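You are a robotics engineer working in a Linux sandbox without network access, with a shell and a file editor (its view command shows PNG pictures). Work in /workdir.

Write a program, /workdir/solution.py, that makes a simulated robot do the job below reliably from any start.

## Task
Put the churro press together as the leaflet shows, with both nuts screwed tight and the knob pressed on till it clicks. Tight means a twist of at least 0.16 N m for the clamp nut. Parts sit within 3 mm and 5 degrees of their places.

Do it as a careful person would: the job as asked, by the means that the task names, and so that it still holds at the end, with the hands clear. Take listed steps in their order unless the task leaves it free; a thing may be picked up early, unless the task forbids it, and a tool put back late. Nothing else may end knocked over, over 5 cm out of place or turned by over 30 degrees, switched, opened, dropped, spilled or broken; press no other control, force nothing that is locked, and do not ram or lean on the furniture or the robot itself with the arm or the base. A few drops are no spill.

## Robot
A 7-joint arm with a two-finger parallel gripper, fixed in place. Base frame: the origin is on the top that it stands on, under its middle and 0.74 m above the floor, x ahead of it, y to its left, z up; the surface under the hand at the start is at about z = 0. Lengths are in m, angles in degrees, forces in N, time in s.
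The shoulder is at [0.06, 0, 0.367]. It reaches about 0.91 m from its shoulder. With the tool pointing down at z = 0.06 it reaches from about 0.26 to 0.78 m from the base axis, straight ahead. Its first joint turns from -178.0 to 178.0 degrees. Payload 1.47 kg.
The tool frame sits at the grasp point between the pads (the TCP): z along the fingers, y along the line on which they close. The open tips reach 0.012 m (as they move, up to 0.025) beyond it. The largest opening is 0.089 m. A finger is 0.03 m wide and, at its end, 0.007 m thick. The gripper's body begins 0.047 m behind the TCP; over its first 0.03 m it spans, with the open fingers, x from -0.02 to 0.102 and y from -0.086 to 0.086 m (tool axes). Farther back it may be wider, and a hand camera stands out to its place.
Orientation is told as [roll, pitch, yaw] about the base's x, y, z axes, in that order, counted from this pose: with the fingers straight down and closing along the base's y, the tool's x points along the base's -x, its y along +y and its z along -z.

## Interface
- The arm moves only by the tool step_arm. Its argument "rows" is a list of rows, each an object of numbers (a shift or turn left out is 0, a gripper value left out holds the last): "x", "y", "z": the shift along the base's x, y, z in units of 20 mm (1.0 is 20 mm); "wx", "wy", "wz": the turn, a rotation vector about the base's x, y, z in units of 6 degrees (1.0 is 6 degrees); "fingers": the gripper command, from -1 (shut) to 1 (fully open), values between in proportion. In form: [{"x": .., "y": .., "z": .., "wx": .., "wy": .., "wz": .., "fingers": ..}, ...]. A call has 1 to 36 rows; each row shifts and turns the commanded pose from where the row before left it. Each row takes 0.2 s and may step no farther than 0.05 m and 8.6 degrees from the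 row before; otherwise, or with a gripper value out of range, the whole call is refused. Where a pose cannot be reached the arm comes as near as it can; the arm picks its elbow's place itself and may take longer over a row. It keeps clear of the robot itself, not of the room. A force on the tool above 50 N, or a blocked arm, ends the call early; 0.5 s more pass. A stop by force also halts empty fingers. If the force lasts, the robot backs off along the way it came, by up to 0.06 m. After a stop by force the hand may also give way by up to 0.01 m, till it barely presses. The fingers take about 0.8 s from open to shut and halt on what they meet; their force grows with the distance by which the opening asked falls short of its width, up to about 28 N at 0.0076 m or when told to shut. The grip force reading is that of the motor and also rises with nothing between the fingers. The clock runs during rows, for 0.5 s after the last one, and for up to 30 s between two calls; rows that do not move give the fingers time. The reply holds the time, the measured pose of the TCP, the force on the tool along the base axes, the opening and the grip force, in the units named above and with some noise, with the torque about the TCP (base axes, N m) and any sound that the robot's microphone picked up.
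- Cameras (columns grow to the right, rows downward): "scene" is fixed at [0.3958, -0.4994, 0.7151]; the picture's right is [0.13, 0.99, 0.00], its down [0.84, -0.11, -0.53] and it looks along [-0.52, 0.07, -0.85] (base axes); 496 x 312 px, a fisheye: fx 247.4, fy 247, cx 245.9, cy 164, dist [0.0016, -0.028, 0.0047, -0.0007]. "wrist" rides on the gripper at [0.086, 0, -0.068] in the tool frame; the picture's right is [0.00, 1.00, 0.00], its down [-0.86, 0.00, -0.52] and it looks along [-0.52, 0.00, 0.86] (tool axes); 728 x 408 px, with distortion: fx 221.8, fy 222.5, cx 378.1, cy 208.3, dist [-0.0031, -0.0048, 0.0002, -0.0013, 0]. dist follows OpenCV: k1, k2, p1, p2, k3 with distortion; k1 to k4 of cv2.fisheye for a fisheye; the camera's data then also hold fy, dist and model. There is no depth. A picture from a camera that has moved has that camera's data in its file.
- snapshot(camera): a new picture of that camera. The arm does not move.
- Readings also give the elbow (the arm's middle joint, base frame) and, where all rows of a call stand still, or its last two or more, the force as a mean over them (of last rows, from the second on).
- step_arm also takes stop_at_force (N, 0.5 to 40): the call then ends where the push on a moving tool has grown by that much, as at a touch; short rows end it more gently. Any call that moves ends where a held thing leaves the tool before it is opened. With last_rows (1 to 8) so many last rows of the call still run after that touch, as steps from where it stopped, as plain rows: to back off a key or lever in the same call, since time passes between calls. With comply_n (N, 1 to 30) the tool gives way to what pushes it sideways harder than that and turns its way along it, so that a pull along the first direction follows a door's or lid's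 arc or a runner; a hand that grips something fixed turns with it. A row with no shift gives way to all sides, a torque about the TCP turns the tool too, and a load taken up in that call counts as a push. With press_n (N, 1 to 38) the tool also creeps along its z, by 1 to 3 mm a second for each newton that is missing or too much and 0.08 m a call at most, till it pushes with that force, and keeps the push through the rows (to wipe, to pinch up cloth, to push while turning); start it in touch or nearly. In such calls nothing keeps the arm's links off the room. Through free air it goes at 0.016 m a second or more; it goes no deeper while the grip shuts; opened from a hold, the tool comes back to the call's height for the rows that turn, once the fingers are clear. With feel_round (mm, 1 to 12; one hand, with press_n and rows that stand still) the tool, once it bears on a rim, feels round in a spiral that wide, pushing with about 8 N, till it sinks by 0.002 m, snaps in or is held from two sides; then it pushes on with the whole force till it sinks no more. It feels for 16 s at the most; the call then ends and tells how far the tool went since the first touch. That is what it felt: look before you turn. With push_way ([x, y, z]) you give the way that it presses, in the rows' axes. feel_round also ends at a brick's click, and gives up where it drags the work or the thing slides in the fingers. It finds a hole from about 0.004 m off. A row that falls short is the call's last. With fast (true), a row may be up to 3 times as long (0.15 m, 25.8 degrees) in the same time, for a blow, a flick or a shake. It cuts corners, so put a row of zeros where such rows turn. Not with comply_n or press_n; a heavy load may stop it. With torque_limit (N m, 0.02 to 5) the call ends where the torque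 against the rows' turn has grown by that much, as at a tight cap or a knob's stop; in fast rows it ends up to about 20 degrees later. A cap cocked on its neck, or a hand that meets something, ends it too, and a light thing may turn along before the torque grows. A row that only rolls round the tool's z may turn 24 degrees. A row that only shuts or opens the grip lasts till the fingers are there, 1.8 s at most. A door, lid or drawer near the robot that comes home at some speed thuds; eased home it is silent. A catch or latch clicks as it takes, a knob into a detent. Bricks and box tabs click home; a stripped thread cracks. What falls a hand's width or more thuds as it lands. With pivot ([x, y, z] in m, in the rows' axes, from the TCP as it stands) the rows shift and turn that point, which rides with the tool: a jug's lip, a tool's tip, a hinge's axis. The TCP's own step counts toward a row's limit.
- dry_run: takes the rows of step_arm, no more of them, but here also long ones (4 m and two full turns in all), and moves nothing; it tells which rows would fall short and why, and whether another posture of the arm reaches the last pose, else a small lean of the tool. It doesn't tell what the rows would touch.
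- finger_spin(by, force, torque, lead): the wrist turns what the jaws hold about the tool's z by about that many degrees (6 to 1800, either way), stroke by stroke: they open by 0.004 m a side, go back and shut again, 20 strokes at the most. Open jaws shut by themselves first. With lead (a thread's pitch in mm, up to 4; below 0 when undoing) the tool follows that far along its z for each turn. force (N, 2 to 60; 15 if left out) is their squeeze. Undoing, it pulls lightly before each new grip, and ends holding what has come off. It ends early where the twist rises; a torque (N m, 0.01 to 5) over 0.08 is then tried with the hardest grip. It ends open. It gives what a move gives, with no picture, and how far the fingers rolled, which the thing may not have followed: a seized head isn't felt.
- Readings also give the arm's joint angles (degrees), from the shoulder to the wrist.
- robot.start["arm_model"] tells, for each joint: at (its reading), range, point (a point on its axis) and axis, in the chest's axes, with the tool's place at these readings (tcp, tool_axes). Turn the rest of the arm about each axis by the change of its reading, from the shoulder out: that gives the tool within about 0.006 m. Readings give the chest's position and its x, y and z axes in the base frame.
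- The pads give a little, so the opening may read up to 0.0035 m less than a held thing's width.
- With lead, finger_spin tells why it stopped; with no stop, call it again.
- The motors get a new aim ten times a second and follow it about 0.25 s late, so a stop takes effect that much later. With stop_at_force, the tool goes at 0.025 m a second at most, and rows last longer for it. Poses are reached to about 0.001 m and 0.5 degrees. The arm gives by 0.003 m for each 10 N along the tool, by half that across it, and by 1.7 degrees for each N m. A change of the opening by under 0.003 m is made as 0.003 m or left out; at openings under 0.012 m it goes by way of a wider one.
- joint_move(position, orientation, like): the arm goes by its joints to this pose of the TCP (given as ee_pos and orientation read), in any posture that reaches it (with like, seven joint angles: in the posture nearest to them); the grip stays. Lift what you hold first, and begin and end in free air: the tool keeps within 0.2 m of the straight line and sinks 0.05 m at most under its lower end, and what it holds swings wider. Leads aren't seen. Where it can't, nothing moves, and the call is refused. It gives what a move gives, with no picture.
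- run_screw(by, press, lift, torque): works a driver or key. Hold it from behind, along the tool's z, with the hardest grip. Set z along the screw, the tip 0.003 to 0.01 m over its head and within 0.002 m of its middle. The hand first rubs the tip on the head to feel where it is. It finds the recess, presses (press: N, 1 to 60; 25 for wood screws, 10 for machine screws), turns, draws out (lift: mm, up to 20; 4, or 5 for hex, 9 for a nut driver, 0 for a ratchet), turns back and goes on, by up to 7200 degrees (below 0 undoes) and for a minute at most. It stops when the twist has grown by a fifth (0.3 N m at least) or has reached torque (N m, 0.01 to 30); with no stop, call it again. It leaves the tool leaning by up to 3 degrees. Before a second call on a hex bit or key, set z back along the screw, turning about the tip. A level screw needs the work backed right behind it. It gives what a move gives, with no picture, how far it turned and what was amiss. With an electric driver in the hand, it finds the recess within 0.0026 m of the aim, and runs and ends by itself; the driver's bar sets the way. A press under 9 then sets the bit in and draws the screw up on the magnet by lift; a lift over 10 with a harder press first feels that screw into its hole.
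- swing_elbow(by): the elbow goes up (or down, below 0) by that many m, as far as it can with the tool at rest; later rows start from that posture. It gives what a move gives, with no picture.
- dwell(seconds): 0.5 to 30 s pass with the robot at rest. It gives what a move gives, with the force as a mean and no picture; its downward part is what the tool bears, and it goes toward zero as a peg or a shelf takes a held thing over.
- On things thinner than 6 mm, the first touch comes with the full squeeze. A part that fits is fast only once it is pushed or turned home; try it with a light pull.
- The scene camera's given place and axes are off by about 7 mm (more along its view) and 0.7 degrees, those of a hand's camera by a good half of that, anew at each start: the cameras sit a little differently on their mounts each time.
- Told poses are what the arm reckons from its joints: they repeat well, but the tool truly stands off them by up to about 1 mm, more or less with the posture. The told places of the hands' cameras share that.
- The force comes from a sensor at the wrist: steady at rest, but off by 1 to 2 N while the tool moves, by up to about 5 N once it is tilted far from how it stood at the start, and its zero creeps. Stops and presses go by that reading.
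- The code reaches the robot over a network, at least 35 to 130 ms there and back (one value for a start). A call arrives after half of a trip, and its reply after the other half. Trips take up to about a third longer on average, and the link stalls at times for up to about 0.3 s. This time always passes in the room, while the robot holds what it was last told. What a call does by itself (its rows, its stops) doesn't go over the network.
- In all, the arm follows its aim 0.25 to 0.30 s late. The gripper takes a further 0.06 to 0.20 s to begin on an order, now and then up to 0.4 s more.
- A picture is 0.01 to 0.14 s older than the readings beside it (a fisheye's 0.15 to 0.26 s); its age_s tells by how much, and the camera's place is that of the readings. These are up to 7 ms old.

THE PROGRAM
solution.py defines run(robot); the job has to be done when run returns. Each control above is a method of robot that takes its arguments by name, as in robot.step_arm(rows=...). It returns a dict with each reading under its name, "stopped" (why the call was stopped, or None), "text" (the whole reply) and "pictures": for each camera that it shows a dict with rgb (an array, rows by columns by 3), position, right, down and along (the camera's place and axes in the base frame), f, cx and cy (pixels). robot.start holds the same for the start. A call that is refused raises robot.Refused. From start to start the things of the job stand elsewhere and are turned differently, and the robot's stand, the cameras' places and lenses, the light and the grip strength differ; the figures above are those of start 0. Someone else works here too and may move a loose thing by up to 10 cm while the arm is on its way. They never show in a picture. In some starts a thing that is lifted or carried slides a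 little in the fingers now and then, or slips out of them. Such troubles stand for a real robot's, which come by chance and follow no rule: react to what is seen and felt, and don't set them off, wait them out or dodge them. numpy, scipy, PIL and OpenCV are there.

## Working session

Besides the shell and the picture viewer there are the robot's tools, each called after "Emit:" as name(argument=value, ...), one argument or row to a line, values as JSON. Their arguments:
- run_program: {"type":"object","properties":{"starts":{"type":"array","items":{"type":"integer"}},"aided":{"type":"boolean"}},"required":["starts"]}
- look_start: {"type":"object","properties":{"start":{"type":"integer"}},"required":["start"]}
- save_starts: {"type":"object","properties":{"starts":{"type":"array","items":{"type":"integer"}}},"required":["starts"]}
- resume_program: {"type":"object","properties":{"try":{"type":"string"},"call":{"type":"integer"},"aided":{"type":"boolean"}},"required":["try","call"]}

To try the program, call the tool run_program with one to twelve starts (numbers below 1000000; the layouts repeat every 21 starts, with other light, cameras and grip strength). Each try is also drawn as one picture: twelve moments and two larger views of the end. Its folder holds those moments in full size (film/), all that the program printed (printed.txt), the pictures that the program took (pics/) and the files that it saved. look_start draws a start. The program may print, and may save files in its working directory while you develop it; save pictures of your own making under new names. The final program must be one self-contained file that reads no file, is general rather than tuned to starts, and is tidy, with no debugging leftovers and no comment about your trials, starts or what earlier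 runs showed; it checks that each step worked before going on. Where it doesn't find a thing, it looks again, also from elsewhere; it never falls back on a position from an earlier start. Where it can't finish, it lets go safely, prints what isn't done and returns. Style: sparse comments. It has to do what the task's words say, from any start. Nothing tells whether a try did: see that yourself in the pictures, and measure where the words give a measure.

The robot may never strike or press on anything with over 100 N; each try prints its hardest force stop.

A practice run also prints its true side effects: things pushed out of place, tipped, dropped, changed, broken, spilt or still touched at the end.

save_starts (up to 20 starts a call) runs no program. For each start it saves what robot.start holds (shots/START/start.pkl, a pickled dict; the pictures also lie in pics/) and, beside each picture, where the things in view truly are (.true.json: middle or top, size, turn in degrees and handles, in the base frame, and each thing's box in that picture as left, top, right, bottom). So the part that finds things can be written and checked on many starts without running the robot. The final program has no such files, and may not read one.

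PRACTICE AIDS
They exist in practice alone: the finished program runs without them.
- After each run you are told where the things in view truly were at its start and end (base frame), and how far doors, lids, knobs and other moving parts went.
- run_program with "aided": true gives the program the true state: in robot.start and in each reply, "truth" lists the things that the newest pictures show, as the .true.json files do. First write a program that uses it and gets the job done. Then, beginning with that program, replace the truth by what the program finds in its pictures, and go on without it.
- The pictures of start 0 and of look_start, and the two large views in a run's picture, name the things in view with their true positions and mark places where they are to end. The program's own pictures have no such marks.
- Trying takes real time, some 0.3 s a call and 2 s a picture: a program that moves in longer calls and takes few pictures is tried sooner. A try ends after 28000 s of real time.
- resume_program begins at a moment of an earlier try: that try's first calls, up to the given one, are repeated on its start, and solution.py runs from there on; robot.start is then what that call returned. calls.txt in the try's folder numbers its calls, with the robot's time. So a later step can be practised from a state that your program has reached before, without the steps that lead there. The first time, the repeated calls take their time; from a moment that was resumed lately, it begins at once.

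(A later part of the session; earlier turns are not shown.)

```bash
cd /workdir; cat src/e_table.py src/f_plan.py
```

```text
# ---------------------------------------------------------------- what lies where

LOOSE = ['pan', 'bar', 'plate', 'holder', 'nozzle', 'knob', 'ring', 'collar', 'barrel', 'plunger',
         'first nut', 'second nut']
LEAFLET_DEPTH, LEAFLET_TOP, LEAFLET_LEAN = 0.193, 0.265, 0.15
IN_REST = 0.004  # how high the nozzle hangs in its rest
SURE = {'barrel': 0.2, 'rest': 0.12}  # thin rims give low scores
MOUNT_CORNERS = np.array([[x, y, z] for x in (-0.14, 0.14) for y in (-0.13, 0.21) for z in (0.07, 0.1)])


def sure(name):
    return SURE.get(name, 0.42)


def columns_of(name, pose):
    part = PARTS[kind(name)]
    if name == 'leaflet':
        return [column(pose, (0.217, (LEAFLET_DEPTH - back) / 2), LEAFLET_TOP * min(1, (back + 0.02) / LEAFLET_LEAN),
                       at=(0, (LEAFLET_DEPTH + back) / 2)) for back in np.arange(0, LEAFLET_LEAN, 0.02)]
    columns = [column(pose, part.half, pose[2, 3] + part.height, part.corner)]
    if name == 'stand':
        columns += [pillar(pose, radius, top, (x, 0)) for x in POSTS
                    for radius, top in ((0.01, POST_SHOULDER), (0.004, POST_TOP))]
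    if name == 'plunger':
        columns.append(pillar(pose, ROD_RADIUS, pose[2, 3] + ROD_TOP))
    return columns


def hull_of(name, pose):
    part = PARTS[kind(name)]
    outline = edge(part.half, part.corner, 0)[:, :3]
    return apply(pose, np.vstack([outline, outline + UP * part.height]))


def near(pose, reach):
    return lambda points: np.linalg.norm(points - pose[:2, 3], axis=-1) < reach


def turned_like(pose, other):
    """The same place of a part that has two like ends, turned as nearly like the other as it can be."""
    return flat(*pose[:2, 3], heading(other) + wrap(2 * (heading(pose) - heading(other))) / 2, other[2, 3])


class Table:
    """The table top, the wall behind it and the things that stand on it."""

    def __init__(self):
        self.top = None
        self.wall = []
        self.things = {}
        self.fitted = {}

    def obstacles(self, but=None):
        columns = self.wall
        for name, pose in {**self.things, **self.fitted}.items():
            if name != but:
                columns = columns + columns_of(name, pose)
        return columns

    def map(self, views, middle, reach):
        blind = [MOUNT_CORNERS]
        if 'leaflet' in self.things:
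            corners = [[x, y, z] for x in (-0.215, 0.215)
                       for y, z in ((-0.004, 0), (LEAFLET_DEPTH, 0), (LEAFLET_LEAN, LEAFLET_TOP + 0.008))]
            blind.append(apply(self.things['leaflet'], corners))
        blind += [hull_of(name, pose) for name, pose in self.fitted.items()]
        return Map(views, middle, reach, blind)

    def room_for(self, name):
        """Tells for points whether the part's middle could be there."""
        def allowed(points):
            free = outside(points, self.top) < -0.01
            for other, pose in self.things.items():
                if other != name and {name, other} != {'rest', 'nozzle'}:
                    free &= outside(points, columns_of(other, pose)[0]) > 0.6 * PARTS[kind(name)].half[1]
            for foot in (pillar(flat(0, 0), 0.125, 0), column(flat(0, 0.04), (0.12, 0.15), 0)):
                free &= outside(points, foot) > 0.01
            return free
        return allowed

    def find_room(self, views):
        whole = Map(views, (0.45, 0), 0.95)
        share, seen = whole.layer('wood', 0)
        wood = cv2.morphologyEx(np.uint8(share > 0.55), cv2.MORPH_OPEN, np.ones((11, 11)))
        _, labels, stats, _ = cv2.connectedComponentsWithStats(wood)
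        if len(stats) < 2:
            raise Failed('the table is not in view')
        points = whole.grid[labels == 1 + stats[1:, cv2.CC_STAT_AREA].argmax()]
        middle, size, degrees = cv2.minAreaRect(np.float32(points))
        top = flat(*middle, np.radians(degrees))
        self.top = column(top, np.array(size) / 2, 0)

        # The leaflet leans at one side of the table, with the wall behind it.
        pale = whole.layer('pale', 0)[0] * (outside(whole.grid, self.top) < -0.02)
        patch = cv2.blur(np.float32(pale), (61, 61))
        spot = apply(inverse(top), [*whole.grid[np.unravel_index(patch.argmax(), patch.shape)], 0])
        across = int(size[1] < size[0])
        back = top @ flat(0, 0, across * np.pi / 2 + (spot[across] < 0) * np.pi) @ flat(size[across] / 2, 0, -np.pi / 2)
        self.wall = [column(back, (2, 0.5), 2, at=(0, 0.495))]
        along = np.linspace(-0.206, 0.206, 41)
        probes = np.array([[x, y, 0] for y in (0.008, -0.008) for x in along]
                          + [[x, 0.006, 0] for x in np.r_[0.215:0.28:0.01, -0.215:-0.28:-0.01]])
        signs = np.r_[np.ones(41), -np.ones(len(probes) - 41)]
        contrast = (0.5 - share) * seen.clip(0, 1)
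        spot_x = apply(inverse(back) @ top, spot)[0]
        choices = [back @ flat(spot_x + x, y - LEAFLET_DEPTH, turn) for x in np.arange(-0.26, 0.26, 0.005)
                   for y in np.arange(-0.06, 0.03, 0.005) for turn in np.radians(np.arange(-4, 4.1, 2))]
        cells = (np.array([apply(pose, probes)[:, :2] for pose in choices]) - whole.corner) / CELL
        self.things['leaflet'] = choices[(sample(contrast, cells) @ signs).argmax()]

    def find(self, views, names, middle=(0.42, 0), reach=0.85):
        """Looks for these things afresh; gives the names of those that it did not find."""
        area, missing = self.map(views, middle, reach), []
        for name in names:
            self.things.pop(name, None)
        for name in names:
            score, pose = area.find(name, self.room_for(name))
            if score > sure(name):
                self.things[name] = pose
            else:
                missing.append(name)
        return missing


    def refresh(self, views):
        """Follows the loose things that these views show."""
        for name in LOOSE:
            pose = self.things.get(name)
            if pose is None or min(gap(view.hand, pose) for view in views) > 0.3:
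                continue
            area = self.map(views, pose[:2, 3], 0.14 + PARTS[kind(name)].half[0])
            if area.covers(name, pose) > 0.85:
                here, there = area.find(name, near(pose, 0.012)), area.find(name, self.room_for(name))
                score, found = there if there[0] > here[0] + 0.2 else here
                if score > 1.2 * sure(name):
                    self.things[name] = turned_like(found, pose)

    def locate(self, view, name):
        """The exact pose of a thing from close by, or None if it is not about where it was."""
        pose, edges = self.things[name], PARTS[kind(name)].edges
        area = self.map([view], pose[:2, 3], 0.04 + PARTS[kind(name)].half[0])
        score, found = area.find(name, near(pose, 0.02))
        if score < sure(name):
            return None
        pose = best_placed(view, edges, around(turned_like(found, pose), 0.006))
        if name == 'nozzle':
            lifted = fit([view], edges, pose, [0.005, 0.005, 0.005, 0, 0, 0], reaches=(4, 3, 2))[0]
            pose = flat(*lifted[:2, 3], z=IN_REST * (lifted[2, 3] > IN_REST / 2))
        pose, share = fit([view], edges, pose, [0.005, 0.005, 0, 0, 0, 0.06 * is_long(name)], reaches=(4, 3, 2, 1.5))
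        return pose if share > 0.35 else None

# ---------------------------------------------------------------- choosing grips and ways

Grip = namedtuple('Grip', 'at facing width tip spare fits')  # fits: good for putting the part in
Grasp = namedtuple('Grasp', 'hand grip direct')
TIPS = {'holder': 0.025, 'nozzle': 0.025, 'ring': 0.002, 'barrel': 0.083, 'plunger': 0.126, 'nut': 0.003,
        'collar': 0.002, 'knob': 0.014}
LEANS = (0, 10, 20, 30, 38, 46, 54)
HEIGHTS = (0.1, 0.16, 0.22, 0.28, 0.33, 0.38, 0.43, 0.48)


def grips(name):
    turns = np.radians([0, 180])
    if name == 'pan':
        return ([Grip((0, y), a, 0.003, 0.007, 0.018, True) for y in (-0.0265, 0.0265) for a in turns]
                + [Grip((x, 0), a + np.pi / 2, 0.003, 0.006, 0.018, False) for x in (-0.0435, 0.0435) for a in turns]
                + [Grip((x, 0), a, 0.056, 0.003, 0.012, False) for x in (-0.02, 0, 0.02) for a in turns])
    if name == 'plate':
        return ([Grip((0, y), a, 0.0083, 0.002, 0.016, True) for y in (-0.0228, 0.0228) for a in turns]
                + [Grip((x, 0), a, 0.054, 0.002, 0.011, False) for x in np.linspace(-0.07, 0.07, 7) for a in turns])
    if name == 'bar':
        return [Grip((x, 0), a, 0.036, 0.002, 0.012, abs(x) < 0.001) for x in np.linspace(-0.07, 0.07, 7) for a in turns]
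    width = 2 * ROD_RADIUS if name == 'plunger' else 2 * PARTS[kind(name)].half[0]
    return [Grip((0, 0), a, width, TIPS[kind(name)], 0.012, True) for a in np.radians(np.arange(0, 360, 15))]


def hand_for(grip, lean=0.0, roll=0.0):
    """The tool pose in the part's frame. A leaning finger takes the part with its lower corner."""
    axes = about_z(grip.facing) @ rotation([roll, 0, 0]) @ rotation([0, lean, 0]) @ DOWN
    aside = np.interp(abs(lean), [0, 0.26, 0.79], [0, 0.008, 0.013])
    low = (0.015 - aside) * abs(np.sin(lean)) + (grip.width / 2 + 0.012) * abs(np.sin(roll))
    height = max(grip.tip, 0.002 + low)
    tip = np.array([*grip.at, height]) - np.sign(lean) * aside * axes[:, 0]
    return frame(tip - tip_reach(grip.width) * axes[:, 2], axes)


def backed(hand, by=0.06):
    return hand @ frame([0, 0, -by])


@lru_cache(maxsize=None)
def part_spheres(name):
    part = PARTS[kind(name)]
    radius = part.half[1]
    spheres = [[x, 0, z, radius] for x in np.linspace(-1, 1, 7) * (part.half[0] - radius)
               for z in np.arange(0.6 * radius, max(part.height, radius), 0.02)]
    return np.unique(spheres, axis=0)


def room(hand, opening, obstacles, also=(), load=None):
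    """By how much the arm stands clear of the obstacles, beyond a margin; also is only for the hand's body."""
    arm = posture(hand)
    if arm is None or abs(arm.joints[6]) > 162 or arm.joints[3] > 177:
        return -1.0
    fingers, body = placed(hand, finger_spheres(round(opening, 3))), placed(hand, HAND_SPHERES)
    gaps = [clearance(fingers, obstacles) - 0.002, clearance(body, obstacles + list(also)) - 0.006,
            clearance(arm.spheres, obstacles + MOUNT[:1]) - 0.008, clearance(np.vstack([fingers, body]), MOUNT) - 0.012,
            (body[:, 2] - body[:, 3]).min() - 0.006]
    if load is not None:
        gaps.append(clearance(placed(hand, load), obstacles + MOUNT) - 0.002)
    return min(gaps)


def discomfort(hand, margin):
    return (0.015 - min(margin, 0.015)) / 0.005 + 10 * (margin < 0) + (posture(hand).joints[6] / 150) ** 2


def grasps(name, pose, obstacles):
    """The ways to take a part that lies at the pose, the best first."""
    found, itself = [], columns_of(name, pose)
    rolls = (0, 6, 11) if name in ('pan', 'plate', 'bar') else (0,)
    for effort, lean, roll in sorted((lean / 12 + roll / 2, lean, roll) for lean in LEANS for roll in rolls):
        if found and min(cost for cost, _ in found) < 4 + effort:
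            break
        for grip, a, b in product(grips(name), {lean, -lean}, {roll, -roll}):
            if grip.width * roll > 0.41:
                continue
            hand, opening = pose @ hand_for(grip, *np.radians([a, b])), grip.width + grip.spare
            margin = room(hand, opening, obstacles, itself)
            if margin > -0.006:
                margin = min(margin, room(backed(hand), opening, obstacles))
            if margin > -0.006:
                direct = grip.fits and not effort
                cost = discomfort(hand, margin) + (0 if direct else 4 + effort + abs(grip.at[0]) / 0.04)
                found.append((cost, Grasp(hand, grip, direct)))
    return [grasp for _, grasp in sorted(found, key=lambda item: item[0])]


def way(start, end, opening, obstacles, load=None, lowest=0.0):
    """The lowest route on which arm and load stay well clear, else the clearest."""
    best = None
    for inside in (1.0, 0.45, 0.33):
        for height in HEIGHTS:
            if height > max(end[2, 3] - 0.05, lowest):
                legs = route(start, end, height, inside)
                margin = min([crossing_room(pose, opening, obstacles, load) for pose in legs[1]] + [1])
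                if margin > 0.02:
                    return legs
                if best is None or margin > best[0] + 0.002:
                    best = margin, legs
    return best[1]


def crossing_room(hand, opening, obstacles, load):
    spheres = [HAND_SPHERES, finger_spheres(round(opening, 3))] + ([] if load is None else [load])
    spheres, arm = placed(hand, np.vstack(spheres)), posture(hand)
    if arm is None:
        return -1.0
    return min(clearance(spheres, obstacles + MOUNT), clearance(arm.spheres, obstacles), (spheres[:, 2] - spheres[:, 3]).min())


def resting_places(name, pose, hand, opening, table):
    """Tool poses that set a held part down where it can be taken again from straight above."""
    obstacles, held = table.obstacles(but=name), inverse(hand) @ pose
    azimuth = to_polar(hand)[0]
    spots = [from_polar(a, r, 0) for a in np.radians(np.arange(-100, 101, 6)) for r in np.arange(0.28, 0.63, 0.04)]
    for spot in sorted(spots, key=lambda spot: gap(spot, pose)):
        for turn in np.radians([0, 35, -35, 70, -70]):
            place = flat(*spot[:2, 3], heading(pose) + to_polar(spot)[0] - azimuth + turn)
            body = placed(place, part_spheres(name))
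            if outside(body[:, :2], table.top).max() > -0.07 or clearance(body, obstacles + MOUNT) < 0.025:
                continue
            again = (place @ hand_for(grip) for grip in grips(name) if grip.fits)
            if room(place @ inverse(held), opening, obstacles) > 0.01 and any(
                    room(other, opening, obstacles) > 0.012 for other in again):
                yield place @ inverse(held)
                break
```

```bash
cd /workdir; cat src/g_job.py; cat dev/hook.py dev/resume.py dev/vm.py dev/ov.py dev/lib.py
```

```text
# ---------------------------------------------------------------- the job

Step = namedtuple('Step', 'name entry seat into')  # heights of the part's foot, and what it goes into or onto
STEPS = [Step('pan', 0.021, 0.016, 'stand'), Step('plate', 0.245, 0.076, 'stand'), Step('holder', 0.088, 0.0735, 'plate'),
         Step('nozzle', 0.089, 0.064, 'holder'), Step('ring', 0.118, 0.101, 'holder'),
         Step('barrel', 0.118, 0.109, 'holder'), Step('plunger', 0.219, 0.109, 'barrel'),
         Step('bar', 0.261, 0.219, 'plunger'), Step('first nut', 0.245, 0.233, 'stand'),
         Step('second nut', 0.245, 0.233, 'stand'), Step('collar', 0.261, 0.233, 'plunger'),
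         Step('knob', 0.261, 0.245, 'plunger')]
NUT_POSTS = {'first nut': -POST, 'second nut': POST}
HOLDER_RIM = 0.118
SURVEY = [(-80, 0.33, 0), (-62, 0.38, 33), (-22, 0.38, 33), (0, 0.33, 0), (22, 0.38, 33), (62, 0.38, 33), (80, 0.33, 0)]
EVERYTHING = ['stand'] + LOOSE[:-2] + ['rest'] + LOOSE[-2:]
SEAT_SPREAD = [0.003, 0.003, 0.004, 0.007, 0.007, 0.007]
HELD_SPREAD = [0.003, 0.0005, 0.003, 0.005, 0.08, 0.01]


class Job:
    def __init__(self, robot):
        self.arm, self.table, self.camera = Arm(robot), Table(), Camera()
        self.name = self.grip = self.held = self.held_view = None

    @property
    def stand(self):
        return self.table.things['stand']

    def look(self):
        picture = self.arm.robot.snapshot(camera='wrist')['pictures']['wrist']
        return View(picture, self.arm.pose, self.arm.opening, self.camera)

    def cross(self, poses):
        for first in range(0, len(poses), 14):
            if not self.arm.follow(poses[first:first + 14], still=first + 14 >= len(poses)):
                raise Failed('the arm did not get where it should')
            self.arm.straighten()

    def go(self, pose, lowest=0.0):
        load = placed(self.held, part_spheres(self.name)) if self.arm.holding else None
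        up, across, down = way(self.arm.aim, pose, self.arm.opening, self.table.obstacles(), load, lowest)
        self.cross(up + across)
        if not self.arm.follow(down, still=1):
            raise Failed('the arm did not get where it should')

    # ---- finding

    def survey(self, turn=0):
        views = []
        for azimuth, radius, lean in SURVEY[::1 if to_polar(self.arm.aim)[0] < 0 else -1]:
            pose = from_polar(np.radians(azimuth + turn), radius, 0.42, np.radians(lean), 0, np.radians(3 * turn))
            self.cross(sum(route(self.arm.aim, pose, 0.42, 0.38), []))
            views.append(self.look())
        return views

    def get_bearings(self):
        self.arm.grip(FULL_OPEN)
        views = self.survey()
        self.camera.balance(views)
        self.table.find_room(views)
        if self.table.find(views, ['stand']):
            views += self.survey(turn=14)
            if self.table.find(views, ['stand']):
                raise Failed('the stand is not to be seen')
        self.table.find(views, EVERYTHING)
        views += self.views_of_stand(4)
        edges = PARTS['stand'].edges
        pose, _ = fit(views, edges[edges[:, 2] == BASE_TOP], self.stand, [0.01, 0.01, 0, 0, 0, 0.05],
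                      reaches=(9, 6, 4), seat_spread=SEAT_SPREAD)
        pose, _ = fit(views, edges, pose, [0.01, 0.01, 0.002, 0, 0, 0.05], reaches=(5, 3, 2, 1.5),
                      seat_spread=SEAT_SPREAD)
        self.table.find(views, EVERYTHING[1:])
        self.table.things['stand'] = flat(*pose[:2, 3], heading(pose))

    def views_of_stand(self, count):
        hands = [self.stand @ flat(0, 0, turn, 0.31) @ frame([0], DOWN) for turn in np.radians([50, 130, 230, 310])]
        hands = [hand for hand in hands if room(hand, self.arm.opening, self.table.obstacles()) > 0]
        views = []
        for hand in sorted(hands, key=lambda hand: to_polar(hand)[5])[:count]:
            self.go(hand)
            views.append(self.look())
        return views

    def search(self, name):
        self.arm.grip(FULL_OPEN)
        for turn in (14, -14):
            views = self.survey(turn)
            self.table.refresh(views)
            if not self.table.find(views, [name]):
                return
        raise Failed(f'the {name} is not to be seen')

    # ---- taking

    def choose_grasp(self, name):
        for grasp in grasps(name, self.table.things[name], self.table.obstacles(but=name))[:12]:
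            opening = grasp.grip.width + grasp.grip.spare
            legs = way(self.arm.aim, backed(grasp.hand), opening, self.table.obstacles(), lowest=0.27)
            if self.arm.can_follow(sum(legs, []) + [grasp.hand], opening):
                return grasp, legs
        raise Failed(f'there is no room to take the {name}')

    def hover_over(self, name):
        """Brings the open fingers over the part; gives the grasp, or None if things have moved meanwhile."""
        things = self.table.things
        if name not in things:
            self.search(name)
        planned_at = things[name]
        grasp, (up, across, down) = self.choose_grasp(name)
        opening = grasp.grip.width + grasp.grip.spare
        self.cross(up + across)
        self.table.refresh([self.look()])
        if gap(things[name], planned_at) > 0.015 or room(backed(grasp.hand), opening, self.table.obstacles()) < -0.01:
            return None
        self.arm.grip(opening)
        self.arm.follow(down, still=1)
        view = self.look()
        pose = self.table.locate(view, name)
        if pose is None:
            self.arm.follow(down[::-1] + (up + across)[-1:])
            self.arm.grip(FULL_OPEN)
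            if self.table.find([view, self.look()], [name], things[name][:2, 3], 0.25):
                self.search(name)
            return None
        things[name] = pose
        hand = pose @ inverse(planned_at) @ grasp.hand
        return grasp._replace(hand=hand) if room(hand, opening, self.table.obstacles(but=name)) > -0.008 else None

    def close_on(self, name, grasp):
        arm, edges = self.arm, PARTS[kind(name)].edges
        above = backed(grasp.hand, 0.045)
        arm.move(above)
        arm.aim = arm.pose
        if arm.move(grasp.hand, 0.004, still=1, stop_at_force=4):
            arm.grip(grasp.grip.width - (0.004 if name == 'ring' else 0.012))
            if abs(arm.opening - grasp.grip.width) < 0.006:
                view = self.look()
                pose = best_placed(view, edges, around(self.table.things[name], 0.005))
                pose, share = fit([view], edges, pose, [0.003, 0.003, 0, 0, 0, 0.05 * is_long(name)])
                if share > 0.35:
                    self.name, self.grip, self.held = name, grasp.grip, inverse(view.hand) @ pose
                    self.held_view = view
                    del self.table.things[name]
                    arm.holding = True
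                    arm.lift(0.045, 0.012)
                    return True
            arm.grip(grasp.grip.width + grasp.grip.spare)
        arm.move(backed(grasp.hand))
        return False

    def fit_held(self, view, pose):
        pads = view.hand @ frame([0, 0, 0.015])
        return fit([view], PARTS[kind(self.name)].edges, pose, HELD_SPREAD, pads)

    def check_held(self, view):
        """Measures anew how the part sits in the fingers; True if it has slid."""
        before = self.held_view.hand @ self.held
        if unmoved(self.held_view, view, PARTS[kind(self.name)].edges, before):
            return False
        bias = inverse(self.fit_held(self.held_view, before)[0]) @ before
        pads = view.hand @ frame([0, 0, 0.015])
        expected = view.hand @ self.held @ inverse(bias)
        pose, share = self.fit_held(view, expected)
        slid = [pads @ frame([x, 0, z], rotation([0, tilt, 0])) @ inverse(pads) @ expected
                for x in np.linspace(-0.008, 0.008, 17) for z in np.linspace(-0.008, 0.008, 17)
                for tilt in np.radians(np.linspace(-12, 12, 9))]
        other, other_share = self.fit_held(view, best_placed(view, PARTS[kind(self.name)].edges, slid))
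        if other_share > share + 0.1:
            pose, share = other, other_share
        if share < 0.3:
            raise Failed(f'the {self.name} is not seen in the fingers')
        self.held, self.held_view = inverse(view.hand) @ pose @ bias, view
        return True

    def let_go(self):
        self.arm.holding = False
        self.arm.grip(self.grip.width + self.grip.spare)

    def set_aside(self):
        """Puts the held part down at a free spot."""
        name, arm = self.name, self.arm
        opening = self.grip.width + self.grip.spare
        start = raised(arm.aim, -(arm.aim @ self.held)[2, 3])
        for hand in resting_places(name, start @ self.held, start, opening, self.table):
            if arm.can_follow(sum(route(arm.aim, hand, 0.2), []), arm.opening):
                break
        else:
            raise Failed(f'there is no room to put the {name} down')
        self.go(raised(hand, 0.02))
        arm.move(raised(hand, 0.004), 0.004, stop_at_force=2) and arm.move(raised(hand, -0.004), 0.0007, stop_at_force=1.5)
        pose = arm.pose @ self.held
        self.table.things[name] = flat(*pose[:2, 3], heading(pose) * is_long(name))
        self.let_go()
        arm.move(backed(arm.aim), 0.02)

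    def take(self, name):
        for _ in range(8):
            grasp = self.hover_over(name)
            if grasp and self.close_on(name, grasp):
                if grasp.direct:
                    return
                self.set_aside()
        raise Failed(f'the {name} could not be taken')

    # ---- putting in

    def place_of(self, step):
        """Where the part belongs, by the stand."""
        return self.stand @ frame([NUT_POSTS.get(step.name, 0), 0, step.seat])

    def aim_of(self, step):
        """Where the part has to enter, by what it goes into."""
        place = self.place_of(step)
        if step.into != 'stand':
            place[:2, 3] = self.table.fitted[step.into][:2, 3]
        return place

    def turn_for(self, step):
        """How to turn the held part at its place so that the hand has the most room."""
        place, choices = self.place_of(step), []
        obstacles = self.table.wall + [c for thing in self.table.things.items() for c in columns_of(*thing)]
        for turn in np.radians(np.arange(0, 360, 180 if is_long(step.name) else 5)):
            hand = place @ flat(0, 0, turn) @ inverse(self.held)
            margin = min(room(raised(hand, up), self.grip.width + self.grip.spare, obstacles)
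                         for up in np.arange(0, 0.28 - step.seat, 0.02))
            if margin > -0.01:
                choices.append((discomfort(hand, margin), turn))
        return min(choices)[1] if choices else None

    def foot(self):
        return (self.arm.pose @ self.held)[2, 3]

    def lower(self, place, entry, goal):
        """Lowers the held part at the place, slowly at the entry and the goal, till it meets something."""
        heights = [self.foot()]
        while heights[-1] > goal - 0.003:
            ahead = min(h for h in heights[-1] - np.array([entry, goal]) if h > -0.004)
            heights.append(heights[-1] - np.clip(ahead - 0.002, 0.0008, 0.004))
        hands = [frame([*place[:2, 3], z], place[:3, :3]) @ inverse(self.held) for z in heights[1:]]
        return self.arm.follow(hands, stop_at_force=2.5)

    def hold_at(self, place, foot):
        self.arm.move(frame([*place[:2, 3], foot], place[:3, :3]) @ inverse(self.held), 0.004)

    def insert(self, place, entry, goal):
        """Brings the part down to the goal height, feeling round where it stands on a rim."""
        arm, deep_enough = self.arm, goal + min(0.002, (entry - goal) / 2)
        for _ in range(6):
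            self.lower(place, entry, goal)
            slid = self.check_held(self.look())
            if self.foot() < deep_enough:
                return
            if slid:
                self.hold_at(place, self.foot() + 0.004)
                continue
            arm.call('step_arm', rows=[{}] * 2, press_n=3, feel_round=3)
            arm.aim = arm.pose
            self.check_held(self.look())
            if self.foot() < entry - 0.002:
                place = frame(np.r_[(arm.pose @ self.held)[:2, 3], 0], place[:3, :3])
            self.hold_at(place, self.foot() + 0.002)
        raise Failed(f'the {self.name} does not go in')

    def put_in(self, step, turn):
        arm, name = self.arm, step.name
        place = self.aim_of(step) @ flat(0, 0, turn)
        self.go(raised(place, step.entry + 0.025 - step.seat) @ inverse(self.held))
        self.check_held(self.look())
        self.hold_at(place, step.entry + 0.012)
        arm.aim = arm.pose
        if name in ('nozzle', 'ring'):
            tips = (inverse(self.held) @ [0, 0, tip_reach(arm.opening), 1])[2]
            self.lower(place, 1, HOLDER_RIM - tips)
        elif name == 'bar':
            self.insert(place, step.entry, POST_TOP + 0.008)
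            self.insert(self.place_of(step) @ flat(0, 0, turn), POST_TOP, step.seat)
        elif name in NUT_POSTS:
            self.lower(place, step.entry, step.entry - 0.006)
            self.screw_down()
        elif name == 'knob':
            self.lower(place, step.entry, step.seat)
            self.press_on()
        else:
            self.insert(place, step.entry, step.seat)
        if name != 'knob':
            arm.lift(0.0005)
        self.let_go()
        self.table.fitted[name] = place
        arm.lift(0.02, 0.007)

    def screw_down(self):
        self.arm.holding = False
        for _ in range(5):
            self.arm.call('finger_spin', by=1800, force=15, torque=0.25, lead=1.25)
            self.arm.aim = self.arm.pose
            if 'twist' in self.arm.reading['text']:
                break

    def press_on(self):
        self.arm.follow([], still=0)
        self.arm.call('step_arm', rows=[{}] * 15, press_n=25)
        self.arm.aim = self.arm.pose

    def verify(self, step):
        name = step.name
        self.arm.grip(max(self.arm.opening, 0.06))
        self.arm.lift(0.04)
        view = self.look()
        edges = PARTS[kind(name)].edges if name != 'plunger' else PARTS['rod'].edges
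        pose = best_placed(view, edges, around(self.table.fitted[name], 0.003))
        pose, share = fit([view], edges, pose, [0.002, 0.002, 0, 0, 0, 0.03 * is_long(name)])
        if share > 0.4:
            self.table.fitted[name] = pose
        return pose, share

    def fit_part(self, step):
        self.take(step.name)
        turn = self.turn_for(step)
        if turn is None:
            raise Failed(f'there is no room to put the {step.name} in')
        self.put_in(step, turn)
        self.verify(step)


def run(robot):
    job = Job(robot)
    job.get_bearings()
    for step in STEPS:
        job.fit_part(step)
    job.arm.lift(0.08)

# ---- dev hooks
import pickle, time, traceback, functools
np.set_printoptions(precision=4, suppress=True, linewidth=200)
STD = ('clock','ee_pos','orientation','ft_force','moment','opening','finger_force','joint angles','elbow','chest position','chest axes',"joints allow a turn about the tool's z of",'mean force')
LOG = open('log.txt', 'w')
def log(*a):
    print(*a, file=LOG); LOG.flush()
def short(x):
    if isinstance(x, np.ndarray) and x.shape == (4, 4):
        return '<%.1f %.1f %.1f h%.1f t%.1f>' % (*(x[:3, 3] * 1e3), np.degrees(heading(x)), np.degrees(np.arccos(min(1, abs(x[2, 2])))))
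    if isinstance(x, Step): return x.name
    if isinstance(x, (tuple, list)): return '(' + ' '.join(short(y) for y in x[:8]) + ')'
    if isinstance(x, float): return '%.4g' % x
    if isinstance(x, View): return 'v%d' % x.n
    return str(x)[:60]
class Spy:
    n = 0
    def __init__(s, r):
        s.r = r; s.start = r.start; s.Refused = r.Refused; s.calls = 0; s.last = r.start
    def __getattr__(s, name):
        def f(**k):
            try:
                out = getattr(s.r, name)(**k)
            except s.r.Refused as e:
                log('   REFUSED', name, str(e)[:300]); raise
            s.calls += 1
            if name == 'snapshot':
                d = dict(out['pictures'][k['camera']]); d['state'] = {a: b for a, b in s.last.items() if a not in ('pictures', 'arm_model')}; d['truth'] = out.get('truth')
                j = JOB[0]; d['job'] = dict(error=j.camera.error, cast=j.camera.cast, table=dict(j.table.__dict__), name=j.name, held=j.held, holding=j.arm.holding)
                pickle.dump(d, open(f'v{Spy.n:03d}.pkl', 'wb')); log(f'   #{s.calls} picture v{Spy.n:03d}'); Spy.n += 1
            elif name == 'dry_run':
                log(f'   #{s.calls} dry', out['text'][:160].replace('\n', ' '))
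            else:
                s.last = l = out
                extra = [x.replace('the force on the tool changed by as much as was asked; the commanded pose now', 'FORCE').replace('stopped in row', 'stop')[:400] for x in l['text'].split('\n') if x.split(':')[0] not in STD]
                opts = {a: (len(b) if a == 'rows' else b) for a, b in k.items() if a not in ('position', 'orientation', 'like')}
                log(f'   #{s.calls}', name[:5], *opts.values(), 't', l['clock'], l['ee_pos'], l['orientation'], 'F', l['ft_force'], 'M', l['moment'], 'op', l['opening'], l['finger_force'], 'J', [round(j) for j in l['joint angles']], extra or '')
            return out
        return f
JOB = []
def spy_on(cls, names, after=None):
    for n in names.split():
        if not hasattr(cls, n): continue
        def w(old, n):
            @functools.wraps(old)
            def f(self, *a, **k):
                log('>', n, *map(short, a))
                try: r = old(self, *a, **k)
                except Failed as e:
                    log('!', n, type(e).__name__, e); raise
                log('<', n, short(r), *([short(after(self))] if after else [])); return r
            return f
        setattr(cls, n, w(getattr(cls, n), n))
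spy_on(Job, 'survey search hover_over set_aside take turn_for put_in screw_down press_on verify fit_part recover follow_stand stand_up')
spy_on(Job, 'close_on check_held', lambda j: j.held)
spy_on(Job, 'lower', lambda j: j.arm.pose @ j.held)
spy_on(Job, 'get_bearings', lambda j: (j.stand, j.camera.error))
spy_on(Table, 'locate')
_vi = View.__init__
def _v(self, *a): _vi(self, *a); self.n = Spy.n - 1
View.__init__ = _v
_fh = Job.fit_held
def _f(self, view, pose):
    r = _fh(self, view, pose); log('  fit_held', short(inverse(view.hand) @ r[0]), '%.2f' % r[1]); return r
Job.fit_held = _f
_ji = Job.__init__
def _j(self, r): _ji(self, r); JOB.append(self)
Job.__init__ = _j
_run = run
def run(robot):
    try: _run(Spy(robot))
    except Exception:
        log(traceback.format_exc()); print(traceback.format_exc().split('\n')[-2])
def restored(robot, run, idx):
    p = pickle.load(open(f'/workdir/runs/{run}/v{idx:03d}.pkl', 'rb')); j = Job(Spy(robot)); s = p['job']
    j.camera.error, j.camera.cast = s['error'], s['cast']; j.table.__dict__.update(s['table'])
    j.name, j.held, j.arm.holding = s['name'], s['held'], s['holding']
    if j.name: j.grip = [g for g in grips(j.name) if g.fits][0]
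    if 'ee_pos' not in j.arm.reading: j.arm.rest(); j.arm.aim = j.arm.pose
    return j
import sys,pickle,cv2,numpy as np,glob
# vm.py out cols scale crop(0/1) run:idx,idx ...
out,cols,sc,crop=sys.argv[1],int(sys.argv[2]),float(sys.argv[3]),int(sys.argv[4]); T=[]
for a in sys.argv[5:]:
    run,idx=a.split(':')
    for i in idx.split(','):
        im=pickle.load(open(f'/workdir/runs/{run}/v{int(i):03d}.pkl','rb'))['rgb'][...,::-1]
        if crop: im=im[60:408,190:550]
        im=cv2.resize(im,None,fx=sc,fy=sc,interpolation=cv2.INTER_CUBIC if sc>1 else cv2.INTER_AREA)
        cv2.putText(im,run+':'+i,(3,12),0,.45,(0,255,255)); T.append(im)
while len(T)%cols: T.append(T[0]*0)
cv2.imwrite(out,np.vstack([np.hstack(T[i:i+cols]) for i in range(0,len(T),cols)]))
# ov.py cols scale half run:idx:name[:mode] ...   mode: h = as held, t = table/fitted pose, f = refit free
from lib import *
exec(src('a','b','c','d','e','f','g'))
def load(run,i):
    run=glob.glob(f'/workdir/runs/{run}')[0].split('/')[-1]
    p=pickle.load(open(f'/workdir/runs/{run}/v{i:03d}.pkl','rb')); v=views_of([p],globals())[0]
    v.camera.error=p['job']['error']; v.camera.cast=p['job']['cast']; v.p=p; v.job=p['job']
    v.things={**p['job']['table']['things'],**p['job']['table']['fitted']}; return v
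if __name__=='__main__':
    cols,sc,half=map(int,sys.argv[1:4]); out=[]
    for a in sys.argv[4:]:
        run,idx,name,*mode=a.split(':')
        for i in map(int,idx.split(',')):
            v=load(run,i); n=name.replace('_',' '); E=PARTS[kind(n)].edges
            pose=v.hand@v.job['held'] if v.job['holding'] and v.job['name']==n else v.things[n]
            if 'f' in mode: pose,sh=fit([v],E,best_placed(v,E,around(pose,.005)),[.004,.004,0,0,0,.05*is_long(n)])
            out.append(overlay(globals(),v,E,pose,sc,half,f'{run}:{i}'))
    sheet(out,cols)
import sys,pickle,glob,json,numpy as np,cv2
np.set_printoptions(precision=4,suppress=True,linewidth=180)
NAMES={'press stand':'stand','drip pan':'pan','bridge plate':'plate','nozzle holder':'holder','star nozzle':'nozzle','seal ring':'ring','dough barrel':'barrel','dough plunger':'plunger','guide bar':'bar','stop collar':'collar','clamp nut':'nut','palm knob':'knob','churro press leaflet':'leaflet','nozzle rest':'rest'}
def pics(run): return [pickle.load(open(f,'rb')) for f in sorted(glob.glob(f'/workdir/runs/{run}/v*.pkl'))]
def truth(P):
    d={}
    for p in P:
        for t in p['truth'] or []: d[(NAMES.get(t['name'],'other'),round(t['centre'][0],2),round(t['centre'][1],2))]=t
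    return [(k[0],np.array(t['centre']),np.radians(t['yaw'])) for k,t in d.items()]
def src(*names):
    return ''.join(open(f).read() for n in names for f in glob.glob(f'/workdir/src/{n}_*.py'))
def views_of(P,G,cam=None):
    cam=cam or G['Camera'](); V=[]
    for p in P:
        s=p['state']; R=G['Rotation'].from_euler('xyz',s['orientation'],degrees=True).as_matrix()@np.diag([-1,1,-1])
        V.append(G['View'](p,G['frame'](s['ee_pos'],R),s['opening'],cam))
    return V
def overlay(G,v,edges,pose,sc=3,half=70,label=''):
    pts,px,ac=G['trace'](v,edges,pose); c=v.project(G['apply'](pose,edges[:,:3])).mean(0).round().astype(int)
    M=np.float32([[sc,0,sc*(half-c[0])+(sc-1)/2],[0,sc,sc*(half-c[1])+(sc-1)/2]])
    im=cv2.warpAffine(v.rgb[...,::-1].copy(),M,(2*half*sc,2*half*sc),flags=cv2.INTER_CUBIC)
    for p in px:
        q=(M@[*p,1]).round().astype(int); cv2.circle(im,tuple(map(int,q)),1,(255,0,255),-1)
    cv2.putText(im,label,(3,12),0,.45,(0,255,255)); return im
def sheet(T,cols,out='/workdir/dev/m.png'):
    T=list(T)
    while len(T)%cols: T.append(T[0]*0)
    cv2.imwrite(out,np.vstack([np.hstack(T[i:i+cols]) for i in range(0,len(T),cols)]))
```

```bash
cd /workdir/dev; python3 vm.py w0.png 2 1 0 019_start3:30,31 019_start9:25,26 019_start7:18,19; cd ..; ./L 019_start3 'fit_part nozzle' 40 170 | grep -v '#.* step_'; ls pics start0/pics
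```

```text
> fit_part nozzle
> take nozzle
> hover_over nozzle
   #111 picture v030
   #114 picture v031
> locate v31 nozzle
< locate None
   #117 picture v032
< hover_over None
> hover_over nozzle
   #120 picture v033
   #123 picture v034
> locate v34 nozzle
< locate None
   #126 picture v035
< hover_over None
> hover_over nozzle
   #129 picture v036
   #132 picture v037
> locate v37 nozzle
< locate None
   #135 picture v038
< hover_over None
> hover_over nozzle
pics:

start0/pics:
000_scene.json
000_scene.png
000_wrist.json
000_wrist.png
```

View /workdir/dev/w0.png

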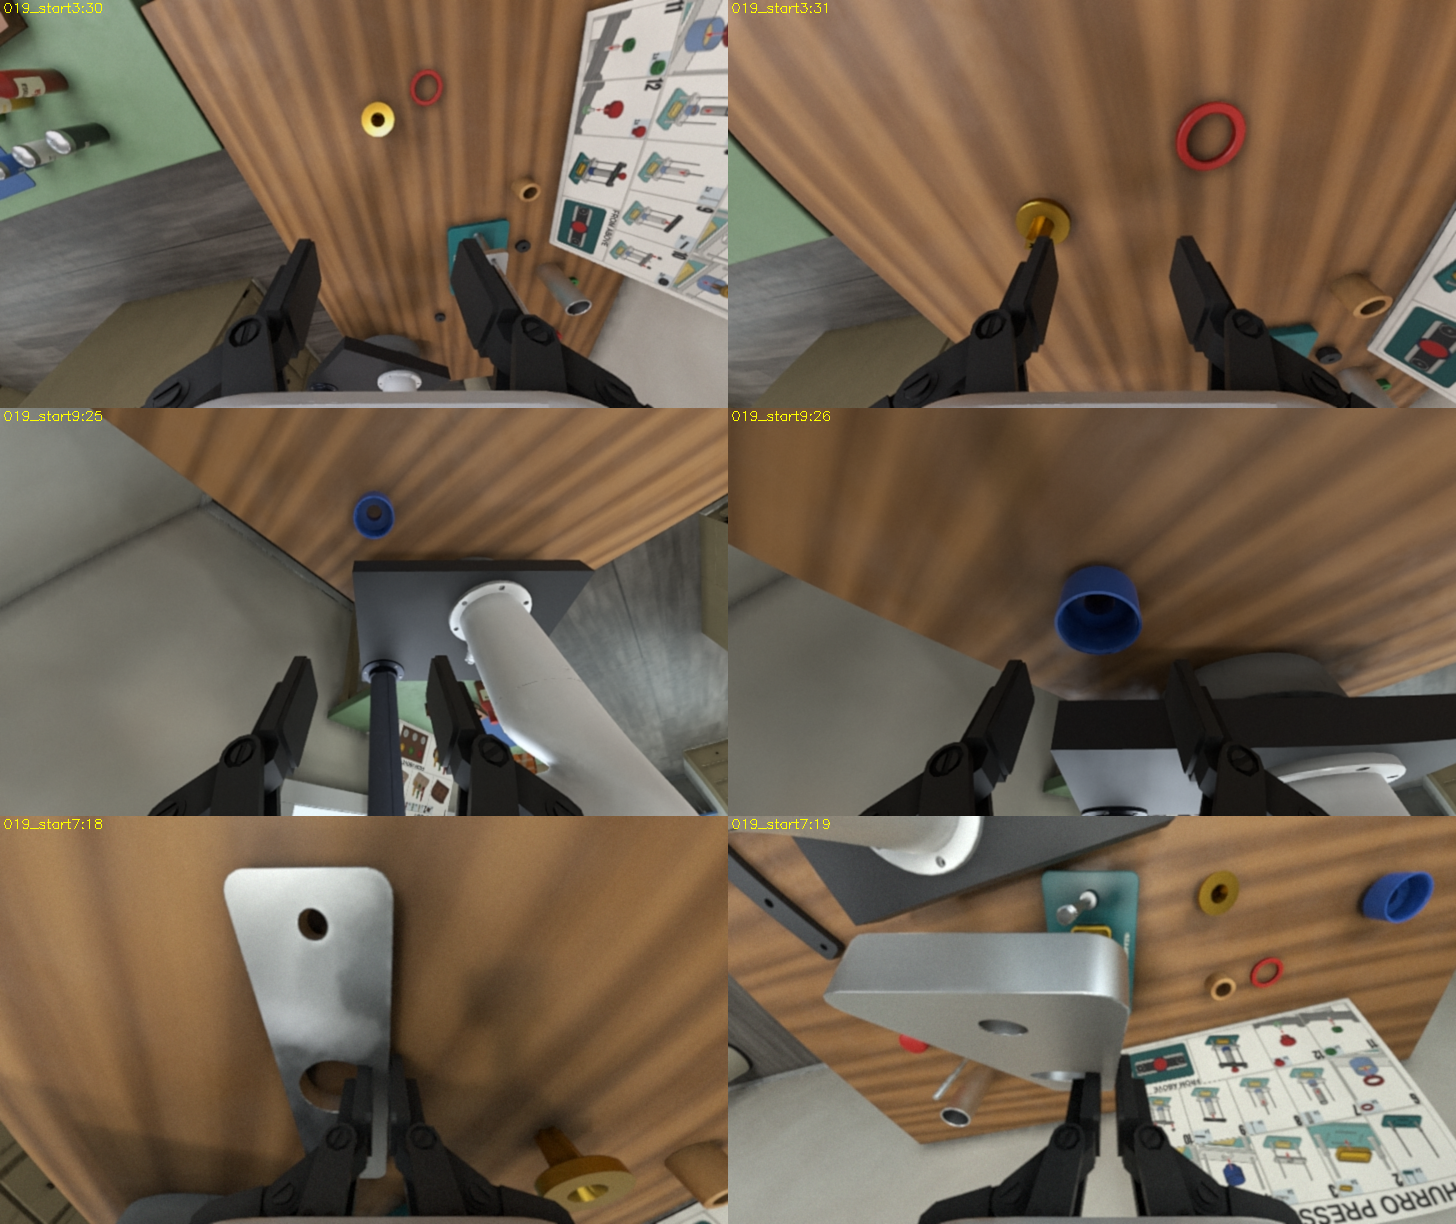

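```bash
cd /workdir; ./L 019_start7 'fit_part plate' 60 230; cd dev; python3 vm.py w0.png 3 0.66 0 019_start3:2,3,4,5,6,30,32,33,34; grep -n -i nozzle ../runs/019_start3/*.txt | head -8 | cut -c1-300; ls ../runs/019_start3 | head -20
```

```text
> fit_part plate
> take plate
> hover_over plate
   #61 step_ 14 t 111.5 [0.1878, 0.2409, 0.2799] [0.4, -0.2, -125.7] F [-0.3, 0.1, 0.6] M [-0.02, -0.05, -0.01] op 0.0599 0.1 
   #62 step_ 8 t 113.7 [0.0833, 0.2963, 0.2791] [-0.1, -0.2, -72.1] F [0.2, 0.1, 0.2] M [0.0, 0.03, -0.01] op 0.0599 0.0 
   #63 picture v016
   #64 step_ 1 t 115.5 [0.0834, 0.2964, 0.2792] [-0.1, -0.2, -72.2] F [0.1, 0.0, 0.3] M [0.01, 0.02, -0.01] op 0.0239 0.1 
   #65 step_ 6 t 117.3 [0.0831, 0.2965, 0.0867] [0.0, -0.2, -72.1] F [-0.3, -0.1, 0.5] M [0.01, -0.06, -0.01] op 0.0239 0.1 
   #66 picture v017
> locate v17 plate
< locate <63.6 292.2 0.0 h108.4 t0.0>
< hover_over (<85.2 299.4 26.8 h108.4 t0.0> True)
> close_on plate (<85.2 299.4 26.8 h108.4 t0.0> True)
   #67 step_ 1 t 118.4 [0.0849, 0.2995, 0.072] [0.1, -0.2, -71.6] F [-0.3, -0.1, -0.1] M [0.01, -0.05, -0.01] op 0.0239 0.1 
   #68 step_ 13 4 t 121.6 [0.0853, 0.3, 0.026] [0.1, -0.2, -71.7] F [-0.5, -0.2, 0.7] M [0.03, -0.08, -0.01] op 0.0239 0.1 
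   #69 step_ 1 t 122.8 [0.0853, 0.3001, 0.026] [0.1, -0.1, -71.7] F [-0.1, 0.0, 0.5] M [-0.1, -0.13, 0.0] op 0.0079 26.2 
   #70 picture v018
   #71 step_ 4 t 124.3 [0.0855, 0.2995, 0.0719] [0.1, -0.2, -71.7] F [0.0, 0.1, -2.8] M [0.01, -0.06, -0.01] op 0.0079 25.8 
< close_on True <-0.8 -22.3 26.0 h-0.0 t0.1>
< take None
> turn_for plate
< turn_for 0
> put_in plate 0
   #72 step_ 14 t 127.7 [0.2317, 0.1868, 0.3288] [0.1, -0.3, -31.7] F [-0.2, -0.1, -2.4] M [0.06, -0.07, -0.02] op 0.0079 26.1 
   #73 joint t 128.9 [0.2325, 0.1878, 0.33] [0.1, -0.3, -31.8] F [-0.3, -0.1, -2.5] M [0.06, -0.08, -0.01] op 0.0079 26.0 
   #74 step_ 4 t 130.4 [0.2607, 0.1214, 0.3299] [0.2, -0.1, -14.3] F [-0.3, -0.2, -2.6] M [0.09, -0.06, -0.01] op 0.0079 25.5 
   #75 joint t 131.4 [0.2608, 0.1214, 0.3301] [0.2, -0.1, -14.3] F [0.0, -0.1, -2.3] M [0.07, -0.03, -0.02] op 0.0079 25.6 
   #76 step_ 2 t 132.4 [0.2604, 0.121, 0.2953] [0.2, -0.1, -14.3] F [-0.1, 0.0, -2.2] M [0.07, -0.05, -0.01] op 0.0079 26.2 
   #77 picture v019
> check_held v19
  fit_held <-0.8 -22.4 26.4 h-0.1 t0.1> 0.98
  fit_held <-1.4 -22.6 24.5 h-0.1 t2.1> 0.12
  fit_held <1.6 -22.2 24.0 h-0.3 t12.1> 0.20
! check_held Failed the plate is not seen in the fingers
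! put_in Failed the plate is not seen in the fingers
! fit_part Failed the plate is not seen in the fingers
Traceback (most recent call last):
  File "solution.py", line 1335, in run
    try: _run(Spy(robot))
         ~~~~^^^^^^^^^^^^
  File "solution.py", line 1262, in run
    job.fit_part(step)
    ~~~~~~~~~~~~^^^^^^
  File "solution.py", line 1312, in f
    try: r = old(self, *a, **k)
             ~~~^^^^^^^^^^^^^^^
  File "solution.py", line 1254, in fit_part
    self.put_in(step, turn)
    ~~~~~~~~~~~^^^^^^^^^^^^
  File "solution.py", line 1312, in f
    try: r = old(self, *a, **k)
             ~~~^^^^^^^^^^^^^^^
  File "solution.py", line 1201, in put_in
    self.check_held(self.look())
    ~~~~~~~~~~~~~~~^^^^^^^^^^^^^
  File "solution.py", line 1312, in f
    try: r = old(self, *a, **k)
             ~~~^^^^^^^^^^^^^^^
  File "solution.py", line 1104, in check_held
    raise Failed(f'the {self.name} is not seen in the fingers')
../runs/019_start3/log.txt:184:> fit_part nozzle
../runs/019_start3/log.txt:185:> take nozzle
../runs/019_start3/log.txt:186:> hover_over nozzle
../runs/019_start3/log.txt:194:> locate v31 nozzle
../runs/019_start3/log.txt:200:> hover_over nozzle
../runs/019_start3/log.txt:207:> locate v34 nozzle
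../runs/019_start3/log.txt:213:> hover_over nozzle
../runs/019_start3/log.txt:220:> locate v37 nozzle
calls.txt
film
film.png
log.txt
pics
printed.txt
solution.py
v000.pkl
v001.pkl
v002.pkl
v003.pkl
v004.pkl
v005.pkl
v006.pkl
v007.pkl
v008.pkl
v009.pkl
v010.pkl
v011.pkl
v012.pkl
```

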